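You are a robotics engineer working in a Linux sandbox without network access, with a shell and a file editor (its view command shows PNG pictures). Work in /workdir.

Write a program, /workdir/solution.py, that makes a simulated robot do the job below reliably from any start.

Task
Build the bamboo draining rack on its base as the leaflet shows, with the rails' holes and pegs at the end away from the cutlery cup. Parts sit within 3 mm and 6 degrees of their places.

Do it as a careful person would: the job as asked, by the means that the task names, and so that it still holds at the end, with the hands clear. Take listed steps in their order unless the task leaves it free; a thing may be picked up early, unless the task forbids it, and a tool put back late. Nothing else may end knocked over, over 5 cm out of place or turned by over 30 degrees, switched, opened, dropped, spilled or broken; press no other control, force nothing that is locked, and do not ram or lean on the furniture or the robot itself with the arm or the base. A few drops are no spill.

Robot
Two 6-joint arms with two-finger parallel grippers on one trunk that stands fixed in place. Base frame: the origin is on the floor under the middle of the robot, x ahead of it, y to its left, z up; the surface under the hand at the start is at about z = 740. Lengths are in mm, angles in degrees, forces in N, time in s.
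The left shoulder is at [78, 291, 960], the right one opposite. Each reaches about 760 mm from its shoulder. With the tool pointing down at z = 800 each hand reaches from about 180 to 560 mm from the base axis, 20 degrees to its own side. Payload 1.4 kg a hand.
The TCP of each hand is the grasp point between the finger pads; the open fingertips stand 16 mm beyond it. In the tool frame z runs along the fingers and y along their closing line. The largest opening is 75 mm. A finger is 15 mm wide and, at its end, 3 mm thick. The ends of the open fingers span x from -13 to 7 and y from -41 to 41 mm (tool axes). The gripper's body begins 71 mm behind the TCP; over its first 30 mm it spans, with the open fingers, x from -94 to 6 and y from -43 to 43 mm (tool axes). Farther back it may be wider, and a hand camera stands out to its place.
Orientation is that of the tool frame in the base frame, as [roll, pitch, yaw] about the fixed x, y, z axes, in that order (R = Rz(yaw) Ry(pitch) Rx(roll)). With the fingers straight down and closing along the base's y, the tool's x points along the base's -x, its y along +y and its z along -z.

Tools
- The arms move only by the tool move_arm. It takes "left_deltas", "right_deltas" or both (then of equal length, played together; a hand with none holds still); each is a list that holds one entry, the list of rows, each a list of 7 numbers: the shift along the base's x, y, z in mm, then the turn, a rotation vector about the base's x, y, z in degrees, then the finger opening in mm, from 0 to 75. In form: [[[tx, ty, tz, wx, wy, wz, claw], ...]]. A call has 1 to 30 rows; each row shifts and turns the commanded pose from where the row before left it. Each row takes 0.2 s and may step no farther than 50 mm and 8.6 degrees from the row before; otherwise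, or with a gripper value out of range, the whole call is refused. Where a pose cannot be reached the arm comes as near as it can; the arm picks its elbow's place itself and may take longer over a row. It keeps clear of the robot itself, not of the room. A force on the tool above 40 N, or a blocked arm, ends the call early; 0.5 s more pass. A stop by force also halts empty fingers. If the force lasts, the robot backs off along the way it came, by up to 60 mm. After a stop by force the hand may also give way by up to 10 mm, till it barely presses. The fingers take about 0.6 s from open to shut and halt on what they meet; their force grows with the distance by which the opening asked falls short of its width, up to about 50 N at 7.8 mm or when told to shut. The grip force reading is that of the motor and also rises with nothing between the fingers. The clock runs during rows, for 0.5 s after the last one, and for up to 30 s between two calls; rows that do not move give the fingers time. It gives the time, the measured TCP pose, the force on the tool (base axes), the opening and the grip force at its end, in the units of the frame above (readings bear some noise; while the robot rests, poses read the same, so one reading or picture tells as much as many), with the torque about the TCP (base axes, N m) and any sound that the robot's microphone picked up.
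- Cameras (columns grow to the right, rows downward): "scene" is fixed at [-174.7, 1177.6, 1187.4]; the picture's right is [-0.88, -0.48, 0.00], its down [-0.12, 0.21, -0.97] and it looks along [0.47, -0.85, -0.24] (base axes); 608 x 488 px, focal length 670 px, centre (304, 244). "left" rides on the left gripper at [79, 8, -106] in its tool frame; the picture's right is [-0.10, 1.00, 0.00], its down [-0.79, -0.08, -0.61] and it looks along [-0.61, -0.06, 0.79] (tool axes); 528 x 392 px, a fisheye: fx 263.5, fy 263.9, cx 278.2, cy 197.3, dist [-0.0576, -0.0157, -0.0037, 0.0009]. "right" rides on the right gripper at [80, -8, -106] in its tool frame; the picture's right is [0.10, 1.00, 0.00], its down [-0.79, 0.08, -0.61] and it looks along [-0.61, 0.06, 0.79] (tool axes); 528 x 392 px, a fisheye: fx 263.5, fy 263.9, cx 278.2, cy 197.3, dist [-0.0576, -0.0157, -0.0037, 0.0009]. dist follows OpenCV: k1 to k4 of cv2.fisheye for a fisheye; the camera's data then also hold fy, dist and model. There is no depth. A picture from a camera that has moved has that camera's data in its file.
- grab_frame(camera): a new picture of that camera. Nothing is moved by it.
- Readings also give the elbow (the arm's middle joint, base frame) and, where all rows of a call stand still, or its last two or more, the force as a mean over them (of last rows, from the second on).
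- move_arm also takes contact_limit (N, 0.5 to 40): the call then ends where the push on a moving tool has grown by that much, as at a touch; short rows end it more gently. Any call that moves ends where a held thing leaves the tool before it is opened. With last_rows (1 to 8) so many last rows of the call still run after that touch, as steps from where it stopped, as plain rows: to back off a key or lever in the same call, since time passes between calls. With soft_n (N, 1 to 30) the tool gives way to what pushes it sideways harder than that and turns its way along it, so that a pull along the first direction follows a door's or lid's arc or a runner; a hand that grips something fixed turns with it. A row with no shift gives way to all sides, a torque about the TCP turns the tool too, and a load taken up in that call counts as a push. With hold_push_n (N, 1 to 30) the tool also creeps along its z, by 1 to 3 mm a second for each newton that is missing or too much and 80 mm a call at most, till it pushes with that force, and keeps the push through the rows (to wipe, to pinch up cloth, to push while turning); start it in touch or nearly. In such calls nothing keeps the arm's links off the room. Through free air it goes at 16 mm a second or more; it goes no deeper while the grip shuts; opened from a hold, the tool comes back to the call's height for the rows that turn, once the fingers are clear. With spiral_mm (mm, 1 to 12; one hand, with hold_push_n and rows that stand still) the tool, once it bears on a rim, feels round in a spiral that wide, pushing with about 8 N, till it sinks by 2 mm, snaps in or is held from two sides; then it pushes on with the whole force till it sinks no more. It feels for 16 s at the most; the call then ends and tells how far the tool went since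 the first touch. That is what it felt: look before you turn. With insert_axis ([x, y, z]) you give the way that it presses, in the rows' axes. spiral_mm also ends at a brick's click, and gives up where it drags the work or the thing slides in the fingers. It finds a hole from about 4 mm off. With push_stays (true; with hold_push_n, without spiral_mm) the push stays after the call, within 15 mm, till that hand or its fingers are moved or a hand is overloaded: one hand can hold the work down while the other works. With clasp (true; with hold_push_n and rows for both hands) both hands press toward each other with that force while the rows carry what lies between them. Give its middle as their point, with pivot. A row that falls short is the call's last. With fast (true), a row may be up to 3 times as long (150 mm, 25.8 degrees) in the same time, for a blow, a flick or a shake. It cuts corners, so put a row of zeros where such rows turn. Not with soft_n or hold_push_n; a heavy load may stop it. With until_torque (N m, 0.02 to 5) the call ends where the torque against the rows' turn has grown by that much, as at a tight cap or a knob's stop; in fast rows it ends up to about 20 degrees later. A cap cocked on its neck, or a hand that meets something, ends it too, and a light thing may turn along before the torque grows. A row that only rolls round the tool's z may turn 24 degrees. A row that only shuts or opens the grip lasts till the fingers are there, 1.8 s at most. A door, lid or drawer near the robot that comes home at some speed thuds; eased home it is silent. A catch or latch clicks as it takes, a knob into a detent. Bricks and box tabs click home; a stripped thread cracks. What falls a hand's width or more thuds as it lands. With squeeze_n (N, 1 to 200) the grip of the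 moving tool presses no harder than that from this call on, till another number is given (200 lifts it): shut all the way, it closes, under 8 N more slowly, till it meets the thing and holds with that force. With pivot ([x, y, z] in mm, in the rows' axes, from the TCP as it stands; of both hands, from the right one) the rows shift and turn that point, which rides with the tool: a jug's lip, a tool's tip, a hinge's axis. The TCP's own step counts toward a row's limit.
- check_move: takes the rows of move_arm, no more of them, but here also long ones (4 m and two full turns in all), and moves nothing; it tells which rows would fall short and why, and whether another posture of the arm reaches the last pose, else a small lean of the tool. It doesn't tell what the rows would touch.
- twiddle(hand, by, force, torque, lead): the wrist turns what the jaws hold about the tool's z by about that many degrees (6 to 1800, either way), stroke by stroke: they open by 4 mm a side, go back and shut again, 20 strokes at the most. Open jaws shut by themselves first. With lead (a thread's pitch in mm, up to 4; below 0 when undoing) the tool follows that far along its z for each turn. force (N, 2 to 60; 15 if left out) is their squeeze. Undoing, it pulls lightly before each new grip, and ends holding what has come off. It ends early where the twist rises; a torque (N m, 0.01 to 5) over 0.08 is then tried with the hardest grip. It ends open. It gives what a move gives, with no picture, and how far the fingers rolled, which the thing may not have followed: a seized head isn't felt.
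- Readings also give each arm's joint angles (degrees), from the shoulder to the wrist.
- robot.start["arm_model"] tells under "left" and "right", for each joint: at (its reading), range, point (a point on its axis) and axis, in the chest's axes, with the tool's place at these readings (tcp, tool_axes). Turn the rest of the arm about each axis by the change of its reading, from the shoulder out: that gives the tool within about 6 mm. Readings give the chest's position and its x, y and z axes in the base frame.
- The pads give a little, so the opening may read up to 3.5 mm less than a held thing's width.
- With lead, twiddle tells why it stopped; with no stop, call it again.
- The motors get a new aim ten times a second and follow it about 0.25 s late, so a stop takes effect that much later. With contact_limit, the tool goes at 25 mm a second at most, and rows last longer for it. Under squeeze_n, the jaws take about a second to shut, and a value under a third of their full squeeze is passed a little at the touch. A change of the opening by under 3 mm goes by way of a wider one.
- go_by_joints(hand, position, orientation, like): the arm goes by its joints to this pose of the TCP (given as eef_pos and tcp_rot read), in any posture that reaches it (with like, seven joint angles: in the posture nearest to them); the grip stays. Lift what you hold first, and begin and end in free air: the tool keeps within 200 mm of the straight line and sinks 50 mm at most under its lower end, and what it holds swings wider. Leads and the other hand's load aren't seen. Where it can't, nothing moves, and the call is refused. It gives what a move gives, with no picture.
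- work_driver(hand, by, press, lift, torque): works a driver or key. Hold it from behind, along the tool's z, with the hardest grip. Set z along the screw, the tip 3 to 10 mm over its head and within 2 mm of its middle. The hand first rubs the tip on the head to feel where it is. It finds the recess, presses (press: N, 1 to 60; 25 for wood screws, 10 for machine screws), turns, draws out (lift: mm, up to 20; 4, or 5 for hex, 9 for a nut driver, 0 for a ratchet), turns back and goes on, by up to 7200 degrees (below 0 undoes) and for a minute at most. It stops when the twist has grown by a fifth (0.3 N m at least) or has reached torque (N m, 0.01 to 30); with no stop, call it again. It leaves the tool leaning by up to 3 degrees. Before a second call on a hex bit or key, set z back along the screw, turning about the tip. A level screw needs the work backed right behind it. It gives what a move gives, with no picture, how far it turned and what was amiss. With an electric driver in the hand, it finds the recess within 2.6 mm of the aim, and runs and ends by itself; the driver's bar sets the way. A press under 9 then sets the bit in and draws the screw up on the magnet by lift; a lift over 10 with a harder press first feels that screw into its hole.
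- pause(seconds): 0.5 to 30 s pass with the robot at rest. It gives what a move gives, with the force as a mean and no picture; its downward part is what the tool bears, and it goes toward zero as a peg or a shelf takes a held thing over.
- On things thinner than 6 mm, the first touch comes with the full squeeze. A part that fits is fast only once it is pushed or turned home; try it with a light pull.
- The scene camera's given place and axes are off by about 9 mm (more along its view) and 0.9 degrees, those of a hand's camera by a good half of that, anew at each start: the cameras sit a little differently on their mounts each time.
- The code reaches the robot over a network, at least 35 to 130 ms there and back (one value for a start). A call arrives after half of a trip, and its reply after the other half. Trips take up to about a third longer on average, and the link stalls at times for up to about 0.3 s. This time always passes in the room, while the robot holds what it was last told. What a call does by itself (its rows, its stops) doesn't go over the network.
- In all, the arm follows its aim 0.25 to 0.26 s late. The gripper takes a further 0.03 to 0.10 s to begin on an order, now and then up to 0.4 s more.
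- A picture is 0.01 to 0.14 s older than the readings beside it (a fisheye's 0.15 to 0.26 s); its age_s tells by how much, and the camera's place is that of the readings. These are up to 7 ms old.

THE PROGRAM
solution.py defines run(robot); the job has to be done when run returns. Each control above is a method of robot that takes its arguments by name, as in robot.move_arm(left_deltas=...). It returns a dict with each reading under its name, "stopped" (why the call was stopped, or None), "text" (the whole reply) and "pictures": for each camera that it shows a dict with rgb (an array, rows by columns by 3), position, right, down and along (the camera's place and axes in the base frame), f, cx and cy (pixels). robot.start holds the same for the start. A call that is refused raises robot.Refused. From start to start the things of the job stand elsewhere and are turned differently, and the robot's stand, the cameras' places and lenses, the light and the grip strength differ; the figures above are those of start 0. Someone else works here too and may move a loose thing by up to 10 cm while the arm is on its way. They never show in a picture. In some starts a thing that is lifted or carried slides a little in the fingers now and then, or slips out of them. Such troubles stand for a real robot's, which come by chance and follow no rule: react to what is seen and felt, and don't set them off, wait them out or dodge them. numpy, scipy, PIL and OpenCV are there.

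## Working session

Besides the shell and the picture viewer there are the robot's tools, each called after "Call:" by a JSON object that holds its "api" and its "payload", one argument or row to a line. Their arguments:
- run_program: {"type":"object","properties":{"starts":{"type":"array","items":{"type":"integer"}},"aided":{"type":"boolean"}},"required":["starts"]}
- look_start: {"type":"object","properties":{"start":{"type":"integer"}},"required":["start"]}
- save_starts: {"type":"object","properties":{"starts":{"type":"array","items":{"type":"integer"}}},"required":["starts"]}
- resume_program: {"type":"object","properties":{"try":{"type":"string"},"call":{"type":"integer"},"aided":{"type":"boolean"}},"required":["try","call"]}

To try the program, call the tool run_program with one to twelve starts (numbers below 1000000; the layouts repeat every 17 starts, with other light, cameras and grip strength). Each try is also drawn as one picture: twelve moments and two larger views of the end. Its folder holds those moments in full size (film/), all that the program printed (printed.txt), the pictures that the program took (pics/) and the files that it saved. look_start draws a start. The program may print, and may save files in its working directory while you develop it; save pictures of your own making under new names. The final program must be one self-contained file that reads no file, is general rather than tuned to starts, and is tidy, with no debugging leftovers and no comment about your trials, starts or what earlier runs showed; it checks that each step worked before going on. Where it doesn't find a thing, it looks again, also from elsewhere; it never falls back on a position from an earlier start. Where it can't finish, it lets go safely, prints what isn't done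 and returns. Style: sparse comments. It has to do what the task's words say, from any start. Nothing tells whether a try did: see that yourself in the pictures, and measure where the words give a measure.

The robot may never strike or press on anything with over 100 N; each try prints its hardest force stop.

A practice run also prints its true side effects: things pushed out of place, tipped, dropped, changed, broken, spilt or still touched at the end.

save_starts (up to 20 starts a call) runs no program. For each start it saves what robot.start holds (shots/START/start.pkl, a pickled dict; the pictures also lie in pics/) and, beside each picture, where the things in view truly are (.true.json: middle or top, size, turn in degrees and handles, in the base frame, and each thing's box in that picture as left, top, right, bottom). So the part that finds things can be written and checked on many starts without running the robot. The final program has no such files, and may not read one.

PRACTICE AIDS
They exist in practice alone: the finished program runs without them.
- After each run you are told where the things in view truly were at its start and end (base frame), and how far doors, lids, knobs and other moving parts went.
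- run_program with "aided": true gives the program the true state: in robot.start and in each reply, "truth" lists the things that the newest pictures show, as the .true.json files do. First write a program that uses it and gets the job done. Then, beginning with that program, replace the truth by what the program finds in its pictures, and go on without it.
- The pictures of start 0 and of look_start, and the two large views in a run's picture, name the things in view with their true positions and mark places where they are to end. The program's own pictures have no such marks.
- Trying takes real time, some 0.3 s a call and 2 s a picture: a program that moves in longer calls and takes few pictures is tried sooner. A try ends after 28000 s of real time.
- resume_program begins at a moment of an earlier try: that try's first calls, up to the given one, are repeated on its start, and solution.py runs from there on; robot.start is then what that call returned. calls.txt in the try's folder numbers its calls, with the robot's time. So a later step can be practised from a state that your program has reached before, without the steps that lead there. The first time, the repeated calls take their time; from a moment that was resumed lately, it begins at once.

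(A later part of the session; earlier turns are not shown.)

```bash
cd /workdir && cat m/60_grasp.py m/80_work.py
```

```text
# ---------------------------------------------------------------- places and grasps

class Place:
    """Where a part belongs in the base's frame, how far it goes in, and into what."""

    def __init__(self, name, kind, T, depth, on="base"):
        self.name, self.kind, self.T, self.depth, self.on = name, kind, T, depth, on


RAILS = (("far", 42), ("near", -42))
PLACES = [
    *(Place(side + " end piece", "end piece", pose((0, 125 * SIDE[side], FLOOR + 22.5)), 12) for side in HANDS),
    *(Place(side + " rail", "rail", pose((x, 0, FLOOR + 41), rz(-90)), 20, "end piece") for side, x in RAILS),
    *(Place("%s peg %d" % (side, k + 1), "peg", pose((x, 90 - 45 * k, FLOOR + 81.5)), 18, side + " rail")
      for side, x in RAILS for k in range(3)),
    Place("cup", "cup", pose((0, -68, FLOOR + 42.5), rz(90)), 10),
    Place("divider", "divider", pose((0, -68, FLOOR + 54.8)), 83, "cup"),
]
TOLERANCE = np.array([2.8, 2.8, 2.8, 5, 5, 5])
TWINS = {kind: [pose(R=rz(a)) for a in range(0, 360, {"rail": 360, "peg": 15}.get(kind, 180))] for kind in SHAPES}

# The turn that takes y to the closing line, the width, the points held, how far the fingertips pass them, a cost.
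PINCHES = {
    "end piece": [(rx(0), 12, [(x, 0, z) for x in (0, -20, 20) for z in (5, -5)], (8,), 0),
                  (rx(90), 45, [(x, 0, 0) for x in (0, -20, 20, -61, 61)], (3.5,), 3),
                  (rz(90), 62.4, [(0, 0, z) for z in (17, 20, 24, 28)], (0, 3.5), 4),
                  (rz(90), 17.2, [(x, 0, z) for x in (-61.4, 61.4) for z in (17, 24, 28)], (0, 3.5), 6)],
    "rail": [(rz(a), 20, [(x, 0, 0) for x in (0, -22, 22, -45, 45, -68, 68)], (8,), 0) for a in (0, 180)]
    + [(rx(a), 32, [(x, 0, 0) for x in (-22, 22, 45, -68, 68)], (7,), 3) for a in (90, -90)],
    "peg": [(rx(0), 12, [(0, 0, 27), (0, 0, -27)], (9,), 0),
            (rx(0), 12, [(0, 0, z) for z in (0, 27, -27)], (0, 4), 4)],
    "cup": [(rx(0), 52, [(x, 0, z) for x in (0, -18, 18) for z in (29, 0, -25)], (8,), 0),
            (rz(90), 2.3, [(-33.9, 0, 32), (33.9, 0, 32)], (8,), 4)],
    "divider": [(rx(0), 3, [(0, 0, z) for z in (42, 0, -30)], (7,), 0),
                (rz(90), 45, [(0, 0, z) for z in (0, -25, 25)], (1,), 4)],
}
PAD = np.array([(x, 0, 16 - a) for a in np.arange(1, 30) for x in np.arange(5.5, -6.1 - 0.884 * a, -1)])


class Grasp:
    """A pose of the tool in a part's frame."""

    def __init__(self, T, width, cost=0.0, leeway=2.0):
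        self.T, self.width, self.cost, self.leeway = T, width, cost, leeway
        self.opening = min(width + 20, OPEN)


def grasps(kind):
    part, found = Body(kind, SHAPES[kind], np.eye(4)), []
    for turn, width, points, depths, cost in PINCHES[kind]:
        for point, beyond, tilt in itertools.product(points, depths, range(-180, 180, 10)):
            T = pose(point, turn @ ry(180 - tilt)) @ pose((0, 0, beyond - 16))
            area = (part.shape.distance(apply(T, PAD + (0, width / 2 - 0.8, 0))) < 0).sum()
            if area >= 22 and gap(gripper(T, width + 8), [part], 2) > 1.2:
                found.append(Grasp(T, width, cost + 0.05 * np.linalg.norm(point) + 150 / area, min(1 + area / 150, 2.5)))
    return sorted(found, key=lambda grasp: grasp.cost)


def height(shape, T, seat):
    """How far the highest corner of a part at T is above its place."""
    corners = box(*np.c_[shape.lo, shape.hi].ravel())
    return (apply(T, corners) - apply(seat, corners))[:, 2].max()


def upward(T):
    """The steepest way along the fingers' pads."""
    return unit((0, 0, 1) - T[2, 1] * T[:3, 1])


def hover(T, part):
    """The pose above T in which the fingers are clear of the part."""
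    top = apply(part.T, part.shape.points)[:, 2].max()
    return shifted(T, upward(T) * np.clip(top + 32 - T[2, 3], 30, 70))


def strain(arm, q):
    """The cost of a posture that is near the joints' limits or stretched out."""
    room = arm.slack(q)
    if room < 3:
        return np.inf
    return 0.4 * max(0, 12 - room) + 0.2 * max(0, 50 - q[2]) + ((q[4] - 90) / 50) ** 2 + (q[5] / 120) ** 2


# ---------------------------------------------------------------- picking and fitting

class Builder(Planner):
    def pick(self, hold):
        arm, part, grasp = hold.arm, hold.part, hold.grasp
        part.T = hold.T
        self.use(arm)
        self.travel(arm, hover(part.T @ grasp.T, part), grasp.opening)
        if not self.confirm(part, [self.look(arm)], 3):
            self.lose(part)
            raise Trouble("the %s isn't where it was" % part.kind)
        above = shifted(hover(part.T @ grasp.T, part), -8 * upward(part.T @ grasp.T))
        arm.follow(arm.line(above, part.T @ grasp.T), 0.2)
        self.confirm(part, [self.look(arm)], 1)
        if arm.miss(part.T @ grasp.T) > grasp.leeway:
            arm.reach(part.T @ grasp.T, grasp.leeway)
        self.seize(hold)
        arm.follow(arm.line(raised(arm.tcp(), 35)), 0.25)
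        self.look(arm)

    def seize(self, hold):
        arm, part, grasp = hold.arm, hold.part, hold.grasp
        slip = offset(inv(arm.tcp()) @ part.T @ grasp.T, np.eye(4)) * (1, 0, 1, 0, 1, 0)
        arm.grasp, arm.grip = grasp, nudged(np.eye(4), slip) @ inv(grasp.T)
        arm.play([], 0, 2)
        if not arm.holds():
            arm.play([], grasp.opening, 2)
            raise Trouble("the %s hand missed the %s" % (arm.hand, part.kind))
        arm.held = part

    def release(self, arm):
        part, arm.held = arm.held, None
        part.T = arm.tcp() @ arm.grip
        arm.play([arm.joints()] * 2)
        arm.play([], arm.grasp.opening, 2)

    def hand_over(self, giver, taker):
        part, arm = giver.part, taker.arm
        self.travel(giver.arm, giver.T @ inv(giver.arm.grip))
        self.look(giver.arm)
        twin = inv(giver.T) @ taker.T
        part.T, giver.arm.grip = part.T @ twin, giver.arm.grip @ twin
        self.travel(arm, part.T @ taker.grasp.T @ BACK, taker.grasp.opening)
        for size, back in ((3, -30), (1.5, 0)):
            if not self.confirm(part, [self.look(arm)], size) and back:
                raise Trouble("the %s wasn't seen in the other hand" % part.kind)
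            arm.follow(arm.line(part.T @ taker.grasp.T @ pose((0, 0, back)), part.T @ taker.grasp.T), 0.2)
        self.seize(taker)
        self.release(giver.arm)
        giver.arm.follow(giver.arm.line(giver.arm.tcp() @ BACK), 0.25)
        self.use(arm)
        self.look(arm)

    def insert(self, hold, place):
        """Lower the part into its place; where it lands on a rim, lift it a little and try again."""
        arm, part, level = hold.arm, hold.arm.held, place.depth
        twin = min(TWINS[part.kind], key=lambda T: np.linalg.norm(offset(self.seat(place) @ T, hold.T)))
        arm.grip = arm.grip @ inv(twin)

        def at(z, aside=0j):
            return shifted(self.seat(place), np.array([aside.real, aside.imag, z])) @ inv(arm.grip)

        def left():
            return height(part.shape, arm.tcp() @ arm.grip, self.seat(place))

        def sight():
            view = self.look(arm)
            for under in self.supports(place):
                self.confirm(under, [view], 1)

        self.travel(arm, at(level + 15))
        sight()
        for attempt in range(14):
            if attempt % 2 == 0:
                arm.follow(arm.line(raised(arm.tcp(), max(0, level + 4 - left())), at(level + 5)), 0.15)
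                sight()
            aside = 0.5 * np.sqrt(max(attempt - 2, 0)) * np.exp(2.4j * attempt)
            lifted = raised(arm.tcp(), max(0, level + 4 - left()))
            arm.follow(arm.line(lifted, at(level + 3, aside), at(level - 7, aside)), 0.05)
            if left() < level - 2.5:
                arm.follow(arm.line(at(-5)), 0.08 + level / 500)
            self.base.doubt = self.base.doubt + spread(1, 1, 0, 0, 0, 0.3)
            level = min(left(), place.depth)
            if level < max(3, 0.2 * place.depth):
                break
        else:
            arm.follow(arm.line(raised(arm.tcp(), place.depth + 15 - level)), 0.2)
            raise Trouble("the %s doesn't go in" % place.name)
        self.release(arm)
        arm.follow(arm.line(hover(arm.tcp(), part)), 0.25)
        view = self.look(arm)
        self.lose(part)
        if not self.examine(place, [view]):
            raise Trouble("the %s wasn't seen to sit home" % place.name)

    def set_down(self, arm):
        """Put the held part on a free spot of the board."""
        part, grasp = arm.held, Grasp(inv(arm.grip), arm.grasp.width)
        others, holds = [b for b in self.obstacles(arm, part) if b.kind not in ("table", "board")], []
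        for x, y, rest, flip, yaw in itertools.product((-128, -60, 10), range(-300, 301, 75), RESTS[part.kind],
                                                       FLIPS[:2], range(0, 360, 45)):
            R = rz(yaw) @ rest @ flip
            half = np.abs(R) @ part.shape.half
            there = Body(part.kind, part.shape, pose((x, y, BOARD + half[2]), R))
            if x - half[0] > -170 and abs(y) + half[1] < 370 and gap([there], others, 20) == 20:
                holds.append(self.hold(arm, grasp, there, 35, part))
        hold = cheapest(holds)
        if not hold:
            raise Trouble("there is no room to put the %s down" % part.kind)
        self.use(arm)
        self.travel(arm, raised(hold.T @ grasp.T, 30))
        arm.follow(arm.line(raised(hold.T @ grasp.T, -3)), 0.1)
        self.release(arm)
        arm.follow(arm.line(hover(arm.tcp(), part)), 0.25)

    def step(self):
        """Fit one more part."""
        first, *later = self.open_places()
        places = [first] + [place for place in later if place.kind == first.kind != "peg"]
        for arm in (arm for arm in self.arms if arm.held):
            for place in (place for place in places if place.kind == arm.held.kind):
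                seated = Body(place.kind, arm.held.shape, self.seat(place))
                put = self.hold(arm, Grasp(inv(arm.grip), arm.grasp.width), seated, place.depth + 15, arm.held)
                if put:
                    self.use(arm)
                    return self.insert(put, place)
            self.set_down(arm)
        parts = [part for part in self.parts if part.kind == first.kind and not part.place]
        _, place, holds = self.choose(parts, places)
        if not holds:
            raise Trouble("no %s %s" % (first.kind, "can be grasped" if parts else "was found"))
        self.pick(holds[0])
        for giver, taker in zip(holds[1::2], holds[2::2]):
            self.hand_over(giver, taker)
        return self.insert(holds[-1], place)

    def withdraw(self):
        for arm in self.arms:
            if arm.held and not arm.holds():
                part, arm.held = arm.held, None
                if part is not self.other(arm).held:
                    part.T = arm.tcp() @ arm.grip
                    self.lose(part)
        for arm in self.arms:
            if arm.tcp()[2, 3] < 900:
                arm.reach(raised(arm.tcp(), 30))

    def recover(self):
        """Look about where the trouble was, and everywhere if a part stays missing."""
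        x, y = self.busy.tcp()[:2, 3]
        self.withdraw()
        self.base.doubt = self.base.doubt + spread(3, 3, 0, 0, 0, 1)
        views = self.inspect(x, y)
        self.take_stock(views)
        if any(map(self.missing, SHAPES)):
            self.take_stock(views + self.survey())

    def build(self):
        self.find_rack()
        for attempt in range(14):
            try:
                self.recover() if attempt else self.take_stock(self.survey())
                while self.open_places():
                    self.step()
                    if not self.open_places():
                        self.take_stock(self.visit(self.busy, [(0, -30, -30), (0, 30, 30)], 330))
                return
            except Trouble as trouble:
                print(trouble)

    def leave(self):
        for arm in self.arms:
            if arm.held:
                self.set_down(arm)
        for arm in self.arms:
            self.park(arm)
```

```bash
cd /workdir && cat m/70_cell.py m/75_plan.py
```

```text
# ---------------------------------------------------------------- moving about and looking

LOOKOUTS = {"left": ((-40, 40), (-40, 230), (-20, 400)),
            "right": ((-40, -60), (-80, -240), (-70, -430), (100, -440), (140, -300))}
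PLAY = np.array([1.8, 1.8, 0, 0, 0, 0.6])
EVERYWHERE = np.array([-215, 300, -600, 600])


class Cell:
    """Both arms and what they know of the table."""

    def __init__(self, robot):
        self.arms = [Arm(robot, hand) for hand in HANDS]
        self.fixtures = [Body(kind, shape, np.eye(4)) for kind, shape in FIXTURES.items()]
        self.base, self.parts, self.lost, self.busy = self.fixtures[0], [], [], None
        self.base.doubt = spread(3, 3, 0.01, 0.01, 0.01, 1)

    def other(self, arm):
        return self.arms[arm is self.arms[0]]

    def obstacles(self, arm, *but):
        return [b for b in self.fixtures + self.parts if b not in but] + [
            Body("leaflet", LEAFLET, np.eye(4)), Body("stand", STAND, arm.stand())]

    def clearance(self, arm, q, obstacles, enough):
        *hand, upper, fore, wrist = arm.bodies(q, max(arm.width, arm.claw))
        if arm.held:
            hand.append(Body("load", arm.held.shape, hand[2].T @ arm.grip))
        return gap(hand + [fore, wrist], obstacles, gap([upper], hand[2:], enough))

    def route(self, arm, goal):
        """A path of joint angles to the goal that keeps off everything known."""
        other, start = self.other(arm), arm.joints()
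        obstacles = self.obstacles(arm, arm.held) + other.bodies(other.joints(), other.width)
        ends = np.array([self.clearance(arm, q, obstacles, 25) for q in (start, goal)])

        def lifted(q, z, inward):
            T = fk(arm.hand, q)
            T[:2, 3] += inward * (arm.shoulder[:2, 3] - T[:2, 3])
            return ik(arm.hand, raised(T, max(0, z - T[2, 3])))

        best = -np.inf, None
        for z, inward in [(0, 0)] + list(itertools.product(range(860, 1080, 35), (0, 0.12, 0.25, -0.15))):
            corners = [start, lifted(start, z, inward), lifted(goal, z, inward), goal]
            corners = [start] + [q for q in corners[1:3] if arm.slack(q) > 1] + [goal]
            path = np.vstack([start] + [np.linspace(a, b, 2 + int(np.abs((b - a) * (1, 1, 1, 0.6, 0.6, 0.4)).max() / 2))[1:]
                                        for a, b in zip(corners, corners[1:])])
            way = np.r_[0, np.cumsum(np.abs(np.diff(path, axis=0)).max(1))]
            wanted = np.minimum(18, np.minimum(ends[0] + way, ends[1] + way[-1] - way) - 2)
            spare = 0
            for k in np.random.default_rng(0).permutation(len(path)):
                spare = min(spare, self.clearance(arm, path[k], obstacles, 20) - wanted[k])
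                if spare <= max(best[0], -8):
                    break
            else:
                best = spare, path
                if spare == 0:
                    break
        return best[1]

    def travel(self, arm, T, claw=None):
        goal = arm.solve(T)
        path = None if arm.slack(goal) < 0 else self.route(arm, goal)
        if path is None:
            raise Trouble("no free way for the %s arm" % arm.hand)
        arm.follow(path, 0.6 if arm.held else 0.85, claw)
        arm.trim(goal)

    def park(self, arm):
        s = SIDE[arm.hand]
        T = arm.stand() @ tool((290, 390 * s, 985), 20 * s)
        if stride(arm.tcp(), T) > 1:
            self.travel(arm, T)

    def snap(self, arm):
        view, other = arm.picture(), self.other(arm)
        view.free = view.without(gripper(arm.tcp(), arm.width)[:3] + other.bodies(other.joints(), other.width))
        return view

    def look(self, arm):
        """Take a picture, and correct the arm, the base with all on it, and the held part by it."""
        for each in self.arms:
            if each.held:
                each.held.T = each.tcp() @ each.grip
        view, before = self.snap(arm), self.base.T
        view.balance()
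        self.base.doubt = self.base.doubt + spread(0.15, 0.15, 0, 0, 0, 0.04)
        view.fit = np.divide(*agreement(arm.learn(view, [self.base], self.fixtures, self.fixtures + self.parts)))
        for part in self.parts:
            if part.place:
                part.T = self.base.T @ inv(before) @ part.T
        if arm.held:
            self.find_grip(arm, view)
        return view

    def find_grip(self, arm, view):
        """Measure how the part sits in the fingers, allowing for a slip."""
        part, tcp, fits = arm.held, view.T @ inv(arm.mount()), []
        J = block_diag(tcp[:3, :3], tcp[:3, :3])
        J[:3, 3:] = tcp[:3, :3] @ np.radians(np.cross(np.eye(3), arm.grip[:3, 3])).T
        for size, reach in ((0.6, 5), (5, 24)):
            part.T, part.doubt = tcp @ arm.grip, J @ spread(size, 0.3, size, 0.5, size, 0.5) @ J.T
            found, expected = agreement(align([part], [view], [part], self.fixtures + self.parts, reach))
            fits.append((found / expected - 0.01 * size, part.T))
        view.grip_fit, part.T = max(fits, key=lambda fit: fit[0])
        arm.grip = inv(tcp) @ part.T

    def confirm(self, part, views, size):
        """Fit the part again, up to some times size from where it was. Is it there?"""
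        before = part.T
        if part.place:
            seat = self.base.T @ part.place.T
            part.T = nudged(seat, np.clip(offset(part.T, seat), -PLAY, PLAY))
            part.doubt = spread(*(0.5 * size * PLAY + 0.05))
        else:
            settle(part, size)
        if merit(part, views, self.fixtures + self.parts, 3 + 3 * size, 0.33) > 0:
            return True
        part.T = before
        return False

    def vantage(self, arm, point, distance, turn=0.0):
        """A free pose from which the camera has the point well in view."""
        obstacles = self.obstacles(arm, arm.held)
        dx, dy, _ = point - (arm.stand() @ arm.shoulder)[:3, 3]
        ahead = 0.6 * np.degrees(np.arctan2(dy, dx)) + turn
        for yaw, tilt in sorted(itertools.product((0, -20, 20, -45, 45, -80, 80), range(-20, 61, 10)),
                                key=lambda a: abs(a[0]) + abs(a[1] + 8)):
            T = tool(point, ahead + yaw, tilt) @ pose((0.31 * distance - 80, 0, 106 - 0.95 * distance))
            q = arm.solve(T)
            if arm.slack(q) > 4 and self.clearance(arm, q, obstacles, 30) >= 30:
                return T
        return None

    def find_rack(self):
        """Find the base in both cameras and calibrate the arms on it."""
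        for arm in self.arms:
            arm.find_mount(arm.picture())
        score, T = find_board([self.snap(arm) for arm in self.arms])
        for arm in self.arms:
            arm.frame = inv(T)

    def use(self, arm):
        self.busy = arm
        self.park(self.other(arm))

    def visit(self, arm, spots, distance=310):
        """Views of these spots, each given by x, y and a turn of the camera."""
        views = []
        for x, y, turn in spots:
            if self.vantage(arm, np.array([x, y, FLOOR]), distance, turn) is not None:
                self.use(arm)
                self.travel(arm, self.vantage(arm, np.array([x, y, FLOOR]), distance, turn), 0)
                if not arm.placed:
                    view = self.snap(arm)
                    view.T = inv(arm.frame) @ view.T
                    arm.frame = inv(find_board([view])[1])
                views += [self.look(arm)] * arm.placed
        return views

    def survey(self):
        return [view for arm in self.arms for view in self.visit(arm, [(*spot, 0) for spot in LOOKOUTS[arm.hand]])]

    def inspect(self, x, y):
        """Views of one spot from several sides."""
        arms = sorted(self.arms, key=lambda arm: arm is not self.busy)
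        return [view for arm in arms for view in self.visit(arm, [(x, y, -40), (x, y, 40)], 290)]

    def missing(self, kind):
        return sum(place.kind == kind for place in PLACES) - sum(part.kind == kind for part in self.parts)

    def open_places(self):
        return [place for place in PLACES if not any(part.place is place for part in self.parts)]

    def lose(self, part):
        self.parts.remove(part)
        self.lost.append(part)

    def examine(self, place, views):
        """Take up the part that is at this place, if there is one, as fitted if it sits home."""
        seat = self.seat(place)
        part = Body(place.kind, SHAPES[place.kind], seat, spread(0.8, 0.8, 3, 1.5, 1.5, 0.5))
        if merit(part, nearest_views(views, seat), self.fixtures + self.parts + [part], 12, 0.35) <= 0:
            return False
        self.parts.append(part)
        if abs(height(part.shape, part.T, seat)) < 4.5 and np.abs(offset(part.T, seat) / TOLERANCE).max() < 1:
            part.place = place
            if place.kind not in HOLDERS:
                self.confirm(part, nearest_views(views, seat), 1)
        return part.place is place

    def take_stock(self, views, area=EVERYWHERE):
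        """Check the parts that these views show, and seek in them all whose place isn't known."""
        for part in [part for part in self.parts if all(part is not arm.held for arm in self.arms)]:
            copy = Body(part.kind, part.shape, part.T, spread(1, 1, 0.5, 1, 1, 1))
            rest = [body for body in self.fixtures + self.parts if body is not part]
            if merit(copy, nearest_views(views, part.T), rest + [copy], 5, 0.3) <= 0 and copy.shown > 25:
                self.lose(part)
        for place in self.open_places():
            near = [part for part in self.parts if part.kind == place.kind
                    and np.linalg.norm(offset(part.T, self.seat(place))[:3]) < 25]
            if self.missing(place.kind) and not near and (place.on == "base" or self.supports(place)):
                self.examine(place, views)
        for kind in ("peg", "divider", "rail", "end piece", "cup"):
            for T in HOLDERS.get(kind, ()):
                part = Body(kind, SHAPES[kind], T, spread(1, 1, 0.3, 1, 1, 1))
                if (self.missing(kind) and gap([part], [p for p in self.parts if p.kind == kind], 5) == 5
                        and merit(part, nearest_views(views, T), self.fixtures + self.parts + [part], 6) > 0):
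                    self.parts.append(part)
            hints = [part.T for part in self.lost[-4:] if part.kind == kind]
            while self.missing(kind) and (part := seek(kind, views, self.fixtures + self.parts, hints, area)):
                self.parts.append(part)

    def seat(self, place):
        """The pose for this place, as the base and the parts under it stand."""
        under = [part.T @ inv(part.place.T) @ place.T for part in self.supports(place)]
        if len(under) < 2:
            return under[0] if under else self.base.T @ place.T
        ends = [apply(part.T, (place.T[0, 3], 0, 18.5)) for part in self.supports(place)]
        dx, dy, _ = (ends[0] - ends[1]) * np.sign((ends[0] - ends[1]) @ under[0][:3, 0])
        return pose(np.mean(ends, 0), rz(np.degrees(np.arctan2(dy, dx))))

    def supports(self, place):
        return [part for part in self.parts if part.place and place.on in (part.kind, part.place.name)]


# ---------------------------------------------------------------- planning

BACK = pose((0, 0, -45))
MEETING_COST, HOPELESS = 13.0, 1000.0
MEETING_SPOTS = [(x, y, z) for x, y in ((330, 0), (420, -60), (420, 60)) for z in (870, 950)]
ATTITUDES = [R for R in Rotation.random(700, random_state=1).as_matrix() if R[2, 2] < 0.2 and R[0, 2] > -0.4]


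class Hold:
    """An arm with a grasp on a part that is at T."""

    def __init__(self, arm, grasp, part, T, cost):
        self.arm, self.grasp, self.part, self.T, self.cost = arm, grasp, part, T, cost


def cheapest(holds):
    return min(filter(None, holds), key=lambda hold: hold.cost, default=None)


class Planner(Cell):
    def __init__(self, robot):
        super().__init__(robot)
        self.grasps = {kind: grasps(kind) for kind in SHAPES}

    def hold(self, arm, grasp, part, rise, *but):
        """The best way to have this grasp on the part and to raise it, or None."""
        ground = [b for b in self.fixtures if b.kind in ("table", "board", "base")]
        obstacles, choices, best = self.obstacles(arm, part, *but, *ground), [], None
        for twin in TWINS[part.kind]:
            at = part.T @ twin @ grasp.T
            if at[2, 2] < -0.2 and abs(at[2, 1]) < 0.8 and strain(arm, arm.solve(at)) < np.inf:
                qs = [arm.solve(T) for T in (at, hover(at, part), raised(at, rise))]
                choices.append((max(strain(arm, q) for q in qs) + 4 + 4 * at[2, 2] + grasp.cost / 2, twin, qs))
        for cost, twin, qs in sorted(choices, key=lambda c: c[0]):
            if cost >= (best.cost if best else np.inf):
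                break
            low, high = (arm.bodies(q, grasp.opening) for q in qs[:2])
            room = gap(low[:2] + high[:2], obstacles, gap(low[2:4] + low[5:] + high[2:4], obstacles + ground, 17) - 5)
            if room > 1.5 and gap(low[:2], ground, 1) > 0.8:
                best = cheapest([best, Hold(arm, grasp, part, part.T @ twin, cost + 36 / room - 3)])
        return best

    def meeting(self, giver, taker):
        """Holds of both arms on the part in the air, or None."""
        part, best = giver.part, (np.inf, None)
        for twin in TWINS[part.kind][::6 if part.kind == "peg" else 1]:
            tools = [giver.grasp.T, twin @ taker.grasp.T]
            hands = [gripper(T, h.grasp.opening) + gripper(T, h.grasp.width)[:2] + gripper(T @ BACK, h.grasp.opening)
                     for T, h in zip(tools, (giver, taker))]
            if gap(hands[0], hands[1], 9) < 8:
                continue
            choices = []
            for spot, R in itertools.product(MEETING_SPOTS, ATTITUDES):
                T = giver.arm.stand() @ pose(spot, R) @ inv(tools[0])
                qs = [taker.arm.solve(T @ tools[1])]
                if strain(taker.arm, qs[0]) < 3:
                    qs += [taker.arm.solve(T @ tools[1] @ BACK)] + [giver.arm.solve(T @ tools[0] @ B) for B in (np.eye(4), BACK)]
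                    arms = [taker.arm] * 2 + [giver.arm] * 2
                    choices.append((max(map(strain, arms, qs)) + 0.02 * (spot[2] - 860), T, list(zip(arms, qs))))
            for cost, T, postures in sorted(choices, key=lambda c: c[0])[:60]:
                if cost >= best[0]:
                    break
                bodies = [arm.bodies(q, OPEN) for arm, q in postures]
                if (gap([Body("load", part.shape, T)], self.obstacles(giver.arm, part), 25) >= 25
                        and all(self.clearance(arm, q, self.obstacles(arm, part), 25) >= 25 for arm, q in postures)
                        and gap(bodies[0][2:] + bodies[1][2:], bodies[2][2:], 25) >= 25):
                    best = cost, [Hold(h.arm, h.grasp, part, U, cost) for h, U in ((giver, T), (taker, T @ twin))]
        return best[1]

    def plan(self, parts, place):
        """The cost, the place, and the holds that take one of the parts there, through any meetings."""
        seated, picks, puts, best = Body(place.kind, SHAPES[place.kind], self.seat(place)), [], [], (HOPELESS, None)
        for grasp, arm in itertools.product(self.grasps[place.kind], self.arms):
            if grasp.cost >= best[0]:
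                break
            put = self.hold(arm, grasp, seated, place.depth + 15, *parts)
            pick = cheapest(self.hold(arm, grasp, part, 35) for part in parts if put or best[0] > MEETING_COST)
            picks, puts = picks + [pick] * bool(pick), puts + [put] * bool(put)
            cost = pick.cost + put.cost + 2 * (arm is not self.busy) if pick and put else np.inf
            if cost < best[0]:
                best = cost, [pick, put]
        pairs = sorted(itertools.product(picks, puts), key=lambda pair: pair[0].cost + pair[1].cost)
        relays = [[pick, put] for pick, put in pairs if pick.arm is not put.arm][:2000]
        relays += [[pick, Hold(self.other(put.arm), grasp, pick.part, None, grasp.cost), put]
                   for pick, put in pairs[:6] if pick.arm is put.arm for grasp in self.grasps[place.kind][::7]]
        for relay in relays:
            cost, holds = sum(hold.cost for hold in relay) + MEETING_COST * (len(relay) - 1), []
            for giver, taker in zip(relay, relay[1:]):
                both = cost < best[0] and self.meeting(giver, taker)
                cost, holds = (cost, holds + both) if both else (np.inf, holds)
            if cost < best[0]:
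                best = cost, [relay[0], *holds, relay[-1]]
        return best[0], place, best[1]

    def choose(self, parts, places):
        """The plan to carry out next; two parts are shared between two places at the least cost."""
        if len(parts) == len(places) == 2:
            ways = [[self.plan([part], place) for part, place in zip(order, places)] for order in (parts, parts[::-1])]
            plans = min(ways, key=lambda way: way[0][0] + way[1][0])
        else:
            plans = [self.plan(parts, place) for place in places]
        return min(plans, key=lambda plan: plan[0])
```

```bash
cd /workdir && cat m/20_shape.py m/30_kit.py m/45_find.py
```

```text
# ---------------------------------------------------------------- shapes

def box(x0, x1, y0, y1, z0, z1):
    return np.array([(x, y, z) for x in (x0, x1) for y in (y0, y1) for z in (z0, z1)], float)


def cylinder(x, y, r, z0, z1, n=20):
    a = np.arange(n) * 2 * np.pi / n
    r = r * 2 / (1 + np.cos(np.pi / n))
    return np.array([(x + r * np.cos(t), y + r * np.sin(t), z) for t in a for z in (z0, z1)])


def walls(x, y, a, b, section):
    """Four walls round an opening of half-sizes a and b; section lists (outward, z) corners."""
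    t = max(o for o, _ in section)
    return [np.array([(x + e * (a + t), y + s * (b + o), z) if long else (x + s * (a + o), y + e * (b + t), z)
                      for e in (-1, 1) for o, z in section]) for s in (-1, 1) for long in (True, False)]


class Shape:
    """Convex solids, each with a paint, and sample points along their edges."""

    def __init__(self, solids, step=4.0, keep=None):
        planes, self.first, paints, rows = [], [], [], []
        for paint, corners in solids:
            hull = ConvexHull(corners)
            eq = hull.equations
            own = eq[np.unique(eq.round(4), axis=0, return_index=True)[1]]
            self.first.append(len(planes))
            planes += list(own)
            paints.append(PAINTS.index(paint))
            for i, tri in enumerate(hull.simplices):
                for k, j in enumerate(hull.neighbors[i]):
                    if j > i and eq[i, :3] @ eq[j, :3] < 0.9999:
                        a, b = corners[np.delete(tri, k)]
                        length = np.linalg.norm(b - a)
                        n = max(1, int(round(length / step)), 3 * (length > 8))
                        rows += [[*(a + (b - a) * (m + 0.5) / n), *unit(b - a), *eq[i, :3], *eq[j, :3],
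                                  length / n, len(paints) - 1] for m in range(n)]
        self.planes = np.array(planes, np.float32)
        self.paints = np.array(paints)
        self.owner = np.searchsorted(self.first, np.arange(len(planes)), "right") - 1
        corners = np.vstack([c for _, c in solids])
        self.lo, self.hi = corners.min(0), corners.max(0)
        self.middle, self.half = (self.lo + self.hi) / 2, (self.hi - self.lo) / 2
        rows = np.array(rows)
        self.points, self.solid = rows[:, :3], rows[:, 13].astype(int)
        P, n1, n2 = rows[:, :3], rows[:, 6:9], rows[:, 9:12]
        ok = np.minimum(self.distance(P + 0.3 * n1 - 0.1 * n2), self.distance(P + 0.3 * n2 - 0.1 * n1)) > 0
        ok |= self.paints[self.solid] == PAINTS.index("hole")
        if keep:
            ok &= keep(P)
        self.edges = rows[ok]

    def distance(self, P):
        d = np.asarray(P, np.float32) @ self.planes[:, :3].T + self.planes[:, 3]
        return np.maximum.reduceat(d, self.first, axis=1).min(1)

    def nearest(self, P, enough):
        P = P[(np.abs(P - self.middle) < self.half + max(enough, 0)).all(1)]
        return min(enough, self.distance(P).min()) if len(P) else enough

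    def cast(self, o, d):
        """For rays from o: which of them hit, how far, and the paint and normal there."""
        with np.errstate(divide="ignore", invalid="ignore"):
            a, b = (self.lo - o) / d, (self.hi - o) / d
            far = np.maximum(a, b).min(1)
            idx = np.flatnonzero((np.minimum(a, b).max(1) <= far) & (far > 0))
            den = d[idx].astype(np.float32) @ self.planes[:, :3].T
            t = -(self.planes[:, :3] @ o + self.planes[:, 3]).astype(np.float32) / den
        entry = np.where(den < 0, t, -np.inf)
        if not len(idx):
            return idx, np.zeros(0), np.zeros(0, int), np.zeros((0, 3))
        t_in = np.maximum.reduceat(entry, self.first, axis=1)
        t_out = np.minimum.reduceat(np.where(den >= 0, t, np.inf), self.first, axis=1)
        t_in[~((t_in < t_out) & (t_in > 0))] = np.inf
        solid, depth = t_in.argmin(1), t_in.min(1)
        hit = np.isfinite(depth)
        face = np.where(self.owner == solid[hit, None], entry[hit], -np.inf).argmax(1)
        return idx[hit], depth[hit], self.paints[solid[hit]], self.planes[face, :3]


class Body:
    def __init__(self, kind, shape, T, doubt=None):
        self.kind, self.shape, self.T, self.doubt = kind, shape, T, doubt
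        self.place, self.shown = None, 0.0


def cast(bodies, origin, rays):
    """Depth, body number, paint and upward share of the normal where each ray ends."""
    n = len(rays)
    depth, who, paint, up = np.full(n, np.inf), np.full(n, -1), np.zeros(n, int), np.zeros(n)
    for k, body in enumerate(bodies):
        R = body.T[:3, :3]
        idx, t, p, normal = body.shape.cast((origin - body.T[:3, 3]) @ R, rays @ R)
        m = t < depth[idx]
        idx = idx[m]
        depth[idx], who[idx], paint[idx], up[idx] = t[m], k, p[m], normal[m] @ R[2]
    return depth, who, paint, up


def gap(ours, theirs, enough):
    """The least distance between two groups of bodies, or enough if it is more."""
    if not theirs:
        return enough
    back = np.linalg.inv([b.T for b in theirs])
    middle, half = np.array([b.shape.middle for b in theirs]), np.array([b.shape.half for b in theirs])
    for a in ours:
        T = back @ a.T
        apart = (np.abs(T[:, :3, :3] @ a.shape.middle + T[:, :3, 3] - middle) - half
                 - np.abs(T[:, :3, :3]) @ a.shape.half).max(1)
        for k in np.flatnonzero(apart < enough):
            enough = theirs[k].shape.nearest(apply(T[k], a.shape.points), enough)
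            enough = a.shape.nearest(apply(inv(T[k]), theirs[k].shape.points), enough)
    return enough


# ---------------------------------------------------------------- the kit and the hands

def plain(thick, z0, z1):
    return [(0, z0), (thick, z0), (thick, z1), (0, z1)]


def chamfered(z):
    return [(0, FLOOR - 1), (2.8, FLOOR - 1), (2.8, z), (2.2, z), (0, z - 2.8)]


def painted(paint, *solids):
    return [(paint, corners) for corners in solids]


SHAPES = {
    "end piece": Shape(painted("bamboo", box(-70, 70, -6, 6, -22.5, 10.5), *(
        box(a, b, -6, 6, 10.5, 22.5) for a, b in ((-70, -52.8), (-31.2, 31.2), (52.8, 70))))),
    "rail": Shape(painted("bamboo", box(-140, 140, -10, 10, -8, 16), *(
        box(a, b, -10, 10, -16, -8) for a, b in ((-140, -131.8), (-118.2, 118.2), (131.8, 140))))
        + painted("hole", *(cylinder(x, 0, 6.5, 10, 16.02) for x in (0, -45, -90))),
        keep=lambda P: (np.abs(P[:, 1]) > 9) | (P[:, 2] > 15.9) | (np.abs(P[:, 0]) > 110)),
    "peg": Shape(painted("peg", cylinder(0, 0, 6, -42.5, 42.5)), 6),
    "cup": Shape(painted("cup", box(-33, 33, -24, 24, -42.5, -41), *walls(0, 0, 32.7, 23.7, plain(2.3, -42.5, 42.5)))
                 + painted("inside", box(-32, 32, -23, 23, -42, -40), *walls(0, 0, 32.6, 23.6, plain(0.05, -42, 42.4))),
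                 keep=lambda P: (np.abs(P[:, 0]) < 30) | (np.abs(P[:, 1]) < 21) | (np.abs(P[:, :2]).sum(1) > 60.9)),
    "divider": Shape(painted("divider", np.array([(s * x, y, z) for s in (-1, 1) for y in (-1.5, 1.5)
                                                  for x, z in ((22.5, -52.5), (22.5, 39.5), (12, 52.5))]))),
}
FIXTURES = {
    "base": Shape(painted("base", box(-77.5, 77.5, -108, 108, BOARD, FLOOR),
                          *walls(0, 0, 84.7, 147.2, plain(2.8, BOARD, FLOOR + 10.2)),
                          *walls(0, 125, 71.1, 7.1, chamfered(FLOOR + 12.2)),
                          *walls(0, -125, 71.1, 7.1, chamfered(FLOOR + 12.2)),
                          *walls(0, -68, 27, 36, chamfered(FLOOR + 10.2)))
                  + painted("shade", box(-84.7, 84.7, -147.2, 147.2, BOARD, FLOOR - 0.1)),
                  6, lambda P: (np.abs(P[:, 0]) < 76) | (np.abs(P[:, 1]) < 138)),
    "board": Shape(painted("board", box(-170, 130, -370, 370, TABLE, BOARD)), 8),
    "block": Shape(painted("block", box(25.5, 120.5, -325.3, -185.3, BOARD, BOARD + 18)), 5),
    "cheeks": Shape(painted("block", *(box(x, x + 5.6, -350, -300, BOARD, BOARD + 18) for x in (-42.8, -32.8))), 5),
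    "table": Shape(painted("table", box(-209, 600, -625, 625, TABLE - 30, TABLE)),
                   15, lambda P: (P[:, 2] > TABLE - 1) & (P[:, 0] < 150)),
}
HOLDERS = {
    "peg": [pose((x, y, BOARD + 42.5)) for x in (45, 100) for y in (-205, -255, -305)],
    "divider": [pose((-35, -325, BOARD + 52.5), rz(90))],
}


def finger(s):
    def section(z, thick):
        a = 16 - z
        return [(x, s * y, z) for x in (6.14 + 0.0126 * a, -6.1 - 0.884 * a) for y in (0.047 * a, thick)]
    knee = section(-11.3, 7.5)
    return Shape(painted("hand", np.array(section(15.5, 3.05) + knee),
                         np.array(knee + section(-50.8, 23.2) + section(-62.1, 23.5)),
                         box(-94, -50, s * 3, s * 23, -62, -52)),
                 3, lambda P: (P[:, 2] > -38) | (P[:, 0] > 0) & (np.abs(P[:, 1]) > 20))


FINGERS = {s: finger(s) for s in (-1, 1)}
PALM = Shape(painted("hand", box(-94, 7, -48, 48, -101, -69), box(-94, -5, -48, 48, -69, -60),
                     cylinder(-44, 0, 33, -200, -101, 8)), 8)
CAMERA = Shape(painted("hand", box(-14, 80, -14, 14, -126, -110), np.array(
    [(88 + x, y, z - 118) for x, z in ((21, 0), (0, 21), (-21, 0), (0, -21)) for y in (-22, 22)])), 8)
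LINKS = [Shape(painted("hand", corners), 20) for corners in (
    box(-42, 42, -45, 45, -40, 304), box(-65, 40, -38, 38, -40, 290), box(-72, 35, -38, 38, -35, 106))]
STAND = Shape(painted("hand", box(-160, 162, -435, 435, 800, 862), cylinder(-60, 0, 35, 860, 1500, 8),
                      *(cylinder(60, y, 55, 860, 1000, 8) for y in (-300, 300))), 20)
# The room behind the base in which the leaflet leans.
LEAFLET = Shape(painted("other", np.array([(x + lean, y, z) for lean, z in ((0, TABLE), (140, TABLE + 270))
                                           for x in (135, 300) for y in (-280, 300)])), 20)


def gripper(T, width):
    return [Body("finger", FINGERS[s], T @ pose((0, s * width / 2, 0))) for s in (-1, 1)] + [
        Body("palm", PALM, T), Body("camera", CAMERA, T)]


# ---------------------------------------------------------------- finding parts

RESTS = {"end piece": (np.eye(3), rx(90)), "rail": (np.eye(3), rx(90)), "peg": (ry(90), np.eye(3)),
         "cup": (np.eye(3), rx(90), ry(90)), "divider": (rx(90),)}
FLIPS = (np.eye(3), rx(180), rz(180), ry(180))


def likeness(kind, view):
    """Per pixel, from 0 to 1: has it the colour of this kind of part?"""
    light, red, yellow = np.moveaxis(tones(cv2.GaussianBlur(view.rgb, (0, 0), 1.0)), -1, 0)
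    if kind == "peg":
        margins = (red - 0.2) / 0.08, (1.35 * red - yellow) / 0.05, (yellow - 0.5 * red) / 0.05
    elif kind == "divider":
        margins = (-0.24 - red) / 0.08,
    elif kind == "cup":
        off_board = view.without([Body("board", FIXTURES["board"], np.eye(4))])
        margins = (0.16 - red) / 0.05, (red + 0.04) / 0.03, (0.26 - yellow) / 0.08, off_board - (0.1 + light) / 0.6
    else:
        margins = (yellow - 0.17) / 0.1, (yellow - 1.8 * red) / 0.06
    return np.clip(0.5 + np.min(margins, 0), 0, 1).astype(np.float32)


def coverage(part, views, bodies):
    """The share of the part's visible surface that has its colour."""
    P = apply(part.T, part.shape.middle + 0.7 * (part.shape.points - part.shape.middle))
    seen = []
    for view in views:
        u = view.pixels(P)
        shows = view.sees(u) & (cast(bodies, view.T[:3, 3], unit(P - view.T[:3, 3]))[1] == bodies.index(part))
        seen += list(sample(likeness(part.kind, view), u)[shows])
    return np.mean(seen) if seen else 0.0


def guesses(kind, views, bodies, area, count):
    """Poses at rest that fill the room which has the part's colour in every view."""
    step, heights = 4.0, np.arange(TABLE + 2, TABLE + 150, 4.0)
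    grid = plane(*area, 0, step)
    pictures = [(view, np.dstack([likeness(kind, view), view.without([b for b in bodies if b.kind in SHAPES])]))
                for view in views]
    room = np.zeros((*grid.shape[:2], len(heights)), np.float32)
    for k, z in enumerate(heights):
        like, seen = np.moveaxis([sample(maps, view.pixels(grid + (0, 0, z))) for view, maps in pictures], -1, 0)
        seen = seen > 0.99
        room[..., k] = (0.7 * np.where(seen, like, 1).min(0) * seen.any(0)
                        + 0.3 * (like * seen).sum(0) / np.maximum(seen.sum(0), 2))
    above = np.array([0.0, 0.0, 3e4])
    rays = unit(grid.reshape(-1, 3) + (0, 0, BOARD) - above)
    ground = np.maximum(above[2] + cast(bodies, above, rays)[0] * rays[:, 2], TABLE).reshape(grid.shape[:2])
    low, high = ndimage.minimum_filter(ground, 3), ndimage.maximum_filter(ground, 17)

    def filled(P):
        cells = (P - (area[0], area[2], heights[0])) / step
        return ndimage.map_coordinates(room, np.moveaxis(cells[..., [1, 0, 2]], -1, 0), order=0, mode="nearest")

    chosen = []
    for rest in RESTS[kind]:
        half = np.abs(rest @ SHAPES[kind].half)
        core, shell = (np.array(list(itertools.product(*(np.linspace(-h, h, 2 + int(h / 14)) for h in size))))
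                       for size in (np.maximum(half - 4, 0), half + 8))
        shell = shell[(np.abs(shell[:, :2]) > half[:2] + 7).any(1)]
        shell[:, 2] = np.clip(shell[:, 2], -half[2] / 2, half[2])
        spots = np.unique(np.vstack([np.c_[grid.reshape(-1, 3)[:, :2], np.round(z.ravel()) + half[2]]
                                     for z in (low, high, (low + high) / 2)]), axis=0)
        fill = filled(spots[:, None] + np.outer((-0.6, 0, 0.6), (0, 0, half[2]))).mean(1)
        spots, found = spots[np.argsort(-fill)[:min(2500, (fill > 0.3).sum())]], []
        for yaw in np.arange(0, 180, np.clip(400 / half[:2].max(), 3, 45)):
            inner, outer = (filled(spots[:, None] + P @ rz(yaw).T).mean(1) for P in (core, shell))
            score = inner - 0.8 * outer
            found += [(score[k], pose(spots[k], rz(yaw) @ rest)) for k in np.argsort(-score)[:40] if score[k] > 0.15]
        most = len(chosen) + count
        for _, T in sorted(found, key=lambda f: -f[0]):
            if len(chosen) < most and not any(np.linalg.norm(T[:3, 3] - U[:3, 3]) < 12 and
                                              np.abs((T[:3, :3] * U[:3, :3]).sum(0)).min() > 0.96 for U in chosen):
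                chosen.append(T)
    return chosen


def rims(views, area):
    """Poses of upright cups whose rims lie on bright lines of the pictures."""
    half, local, found = SHAPES["cup"].half, plane(-48, 48, -48, 48, 0, 2.0), []
    for ground in (BOARD, TABLE):
        grid, lines, count = plane(*area, ground + 2 * half[2], 2.0), 0, 0
        for view in views:
            u = view.pixels(grid)
            light, seen = tones(sample(view.rgb, u))[..., 0], ndimage.minimum_filter(view.sees(u), 5)
            lines, count = lines + np.minimum(light - ndimage.grey_opening(light, 5), 0.25) * seen, count + seen
        lines, best = np.pad(lines / np.maximum(count, 2), 24).astype(np.float32), (-np.inf, None)
        for yaw in range(0, 180, 6):
            outward = (np.abs(local @ rz(yaw)) - half)[..., :2].max(-1) + 1.2
            stencil = np.exp(-(outward / 2) ** 2) - 0.4 * np.exp(-(outward / 5) ** 2)
            _, score, _, (i, j) = cv2.minMaxLoc(cv2.matchTemplate(lines, stencil.astype(np.float32), cv2.TM_CCORR))
            if score > best[0]:
                best = score, pose((*grid[j, i, :2], ground + half[2]), rz(yaw))
        found.append(best[1])
    return found


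def merit(part, views, bodies, reach, share=0.42):
    """Fit the part to the views; above zero if it has its colour and more than this share of its outline."""
    found, part.shown = agreement(align([part], views, [part], bodies, reach))
    part.fit = found / part.shown, part.shown, coverage(part, views, bodies)
    return found - share * (part.shown + 5) if coverage(part, views, bodies) > 0.4 else -part.shown


def nearest_views(views, T, count=3):
    def worth(view):
        P = apply(T, box(-30, 30, -10, 10, -10, 10))
        return view.sees(view.pixels(P)).mean() / np.linalg.norm(T[:3, 3] - view.T[:3, 3])
    return sorted(views, key=worth)[-count:]


def settle(part, size, within=2.5):
    """Put a part that lies nearly flat on the table or the board quite flat on it, and set its doubt."""
    k = np.abs(part.T[2, :3]).argmax()
    up = part.T[:3, k] * np.sign(part.T[2, k])
    above = min((part.T[2, 3] - part.shape.half[k] - z for z in (TABLE, BOARD)), key=abs)
    lean = np.abs(np.delete(part.T[2, :3] * np.maximum(part.shape.half, 15), k)).max()
    if part.kind in HOLDERS and k == 2:
        part.doubt = spread(0.5 * size, 0.5 * size, 0.3 * size, size, size, 0.5 * size)
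    elif part.kind == "peg":
        part.doubt = spread(size, size, 0.2 * size, 0.3 * size, 0.3 * size, size)
    elif max(abs(above), lean) > within:
        part.doubt = spread(size, size, 0.4 * size, *[0.6 * size] * 3)
    else:
        part.T = nudged(part.T, np.r_[0, 0, -above, np.degrees(np.cross(up, (0, 0, 1)))])
        part.doubt = spread(size, size, 0.2, 0.2, 0.2, 0.6 * size)
    return part


def seek(kind, views, bodies, hints, area):
    """The best match for one more part of this kind, or None."""
    def tried(T, doubt, reach, bonus=0):
        part = Body(kind, SHAPES[kind], T, doubt)
        score = merit(part, nearest_views(views, T), bodies + [part], reach) + 4 * part.T[2, 2] - 4
        free = gap([part], bodies, 0) > -4 and all(np.linalg.norm(offset(part.T, b.T)[:3]) > 8 for b in bodies if b.kind == kind)
        return (score * (1 + bonus) if free else -np.inf), part

    tries = [tried(T, spread(7, 7, 4, 3, 3, 6), 16) for T in guesses(kind, views, bodies, area, 3) + hints]
    tries += [tried(T, spread(3, 3, 1, 1, 1, 3), 6) for T in (rims(views, area) if kind == "cup" else ())]
    for _, part in sorted(tries, key=lambda t: -t[0])[:2]:
        for flip in FLIPS[:4 if kind == "rail" else 2]:
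            flat = settle(Body(kind, part.shape, part.T @ pose(R=flip)), 4, 16)
            tries += [tried(part.T @ pose(R=flip), spread(3, 3, 3, 3, 3, 3), 6), tried(flat.T, flat.doubt, 8, 0.15)]
    score, part = max(tries, key=lambda t: t[0], default=(0, None))
    return part if score > 0 else None
```

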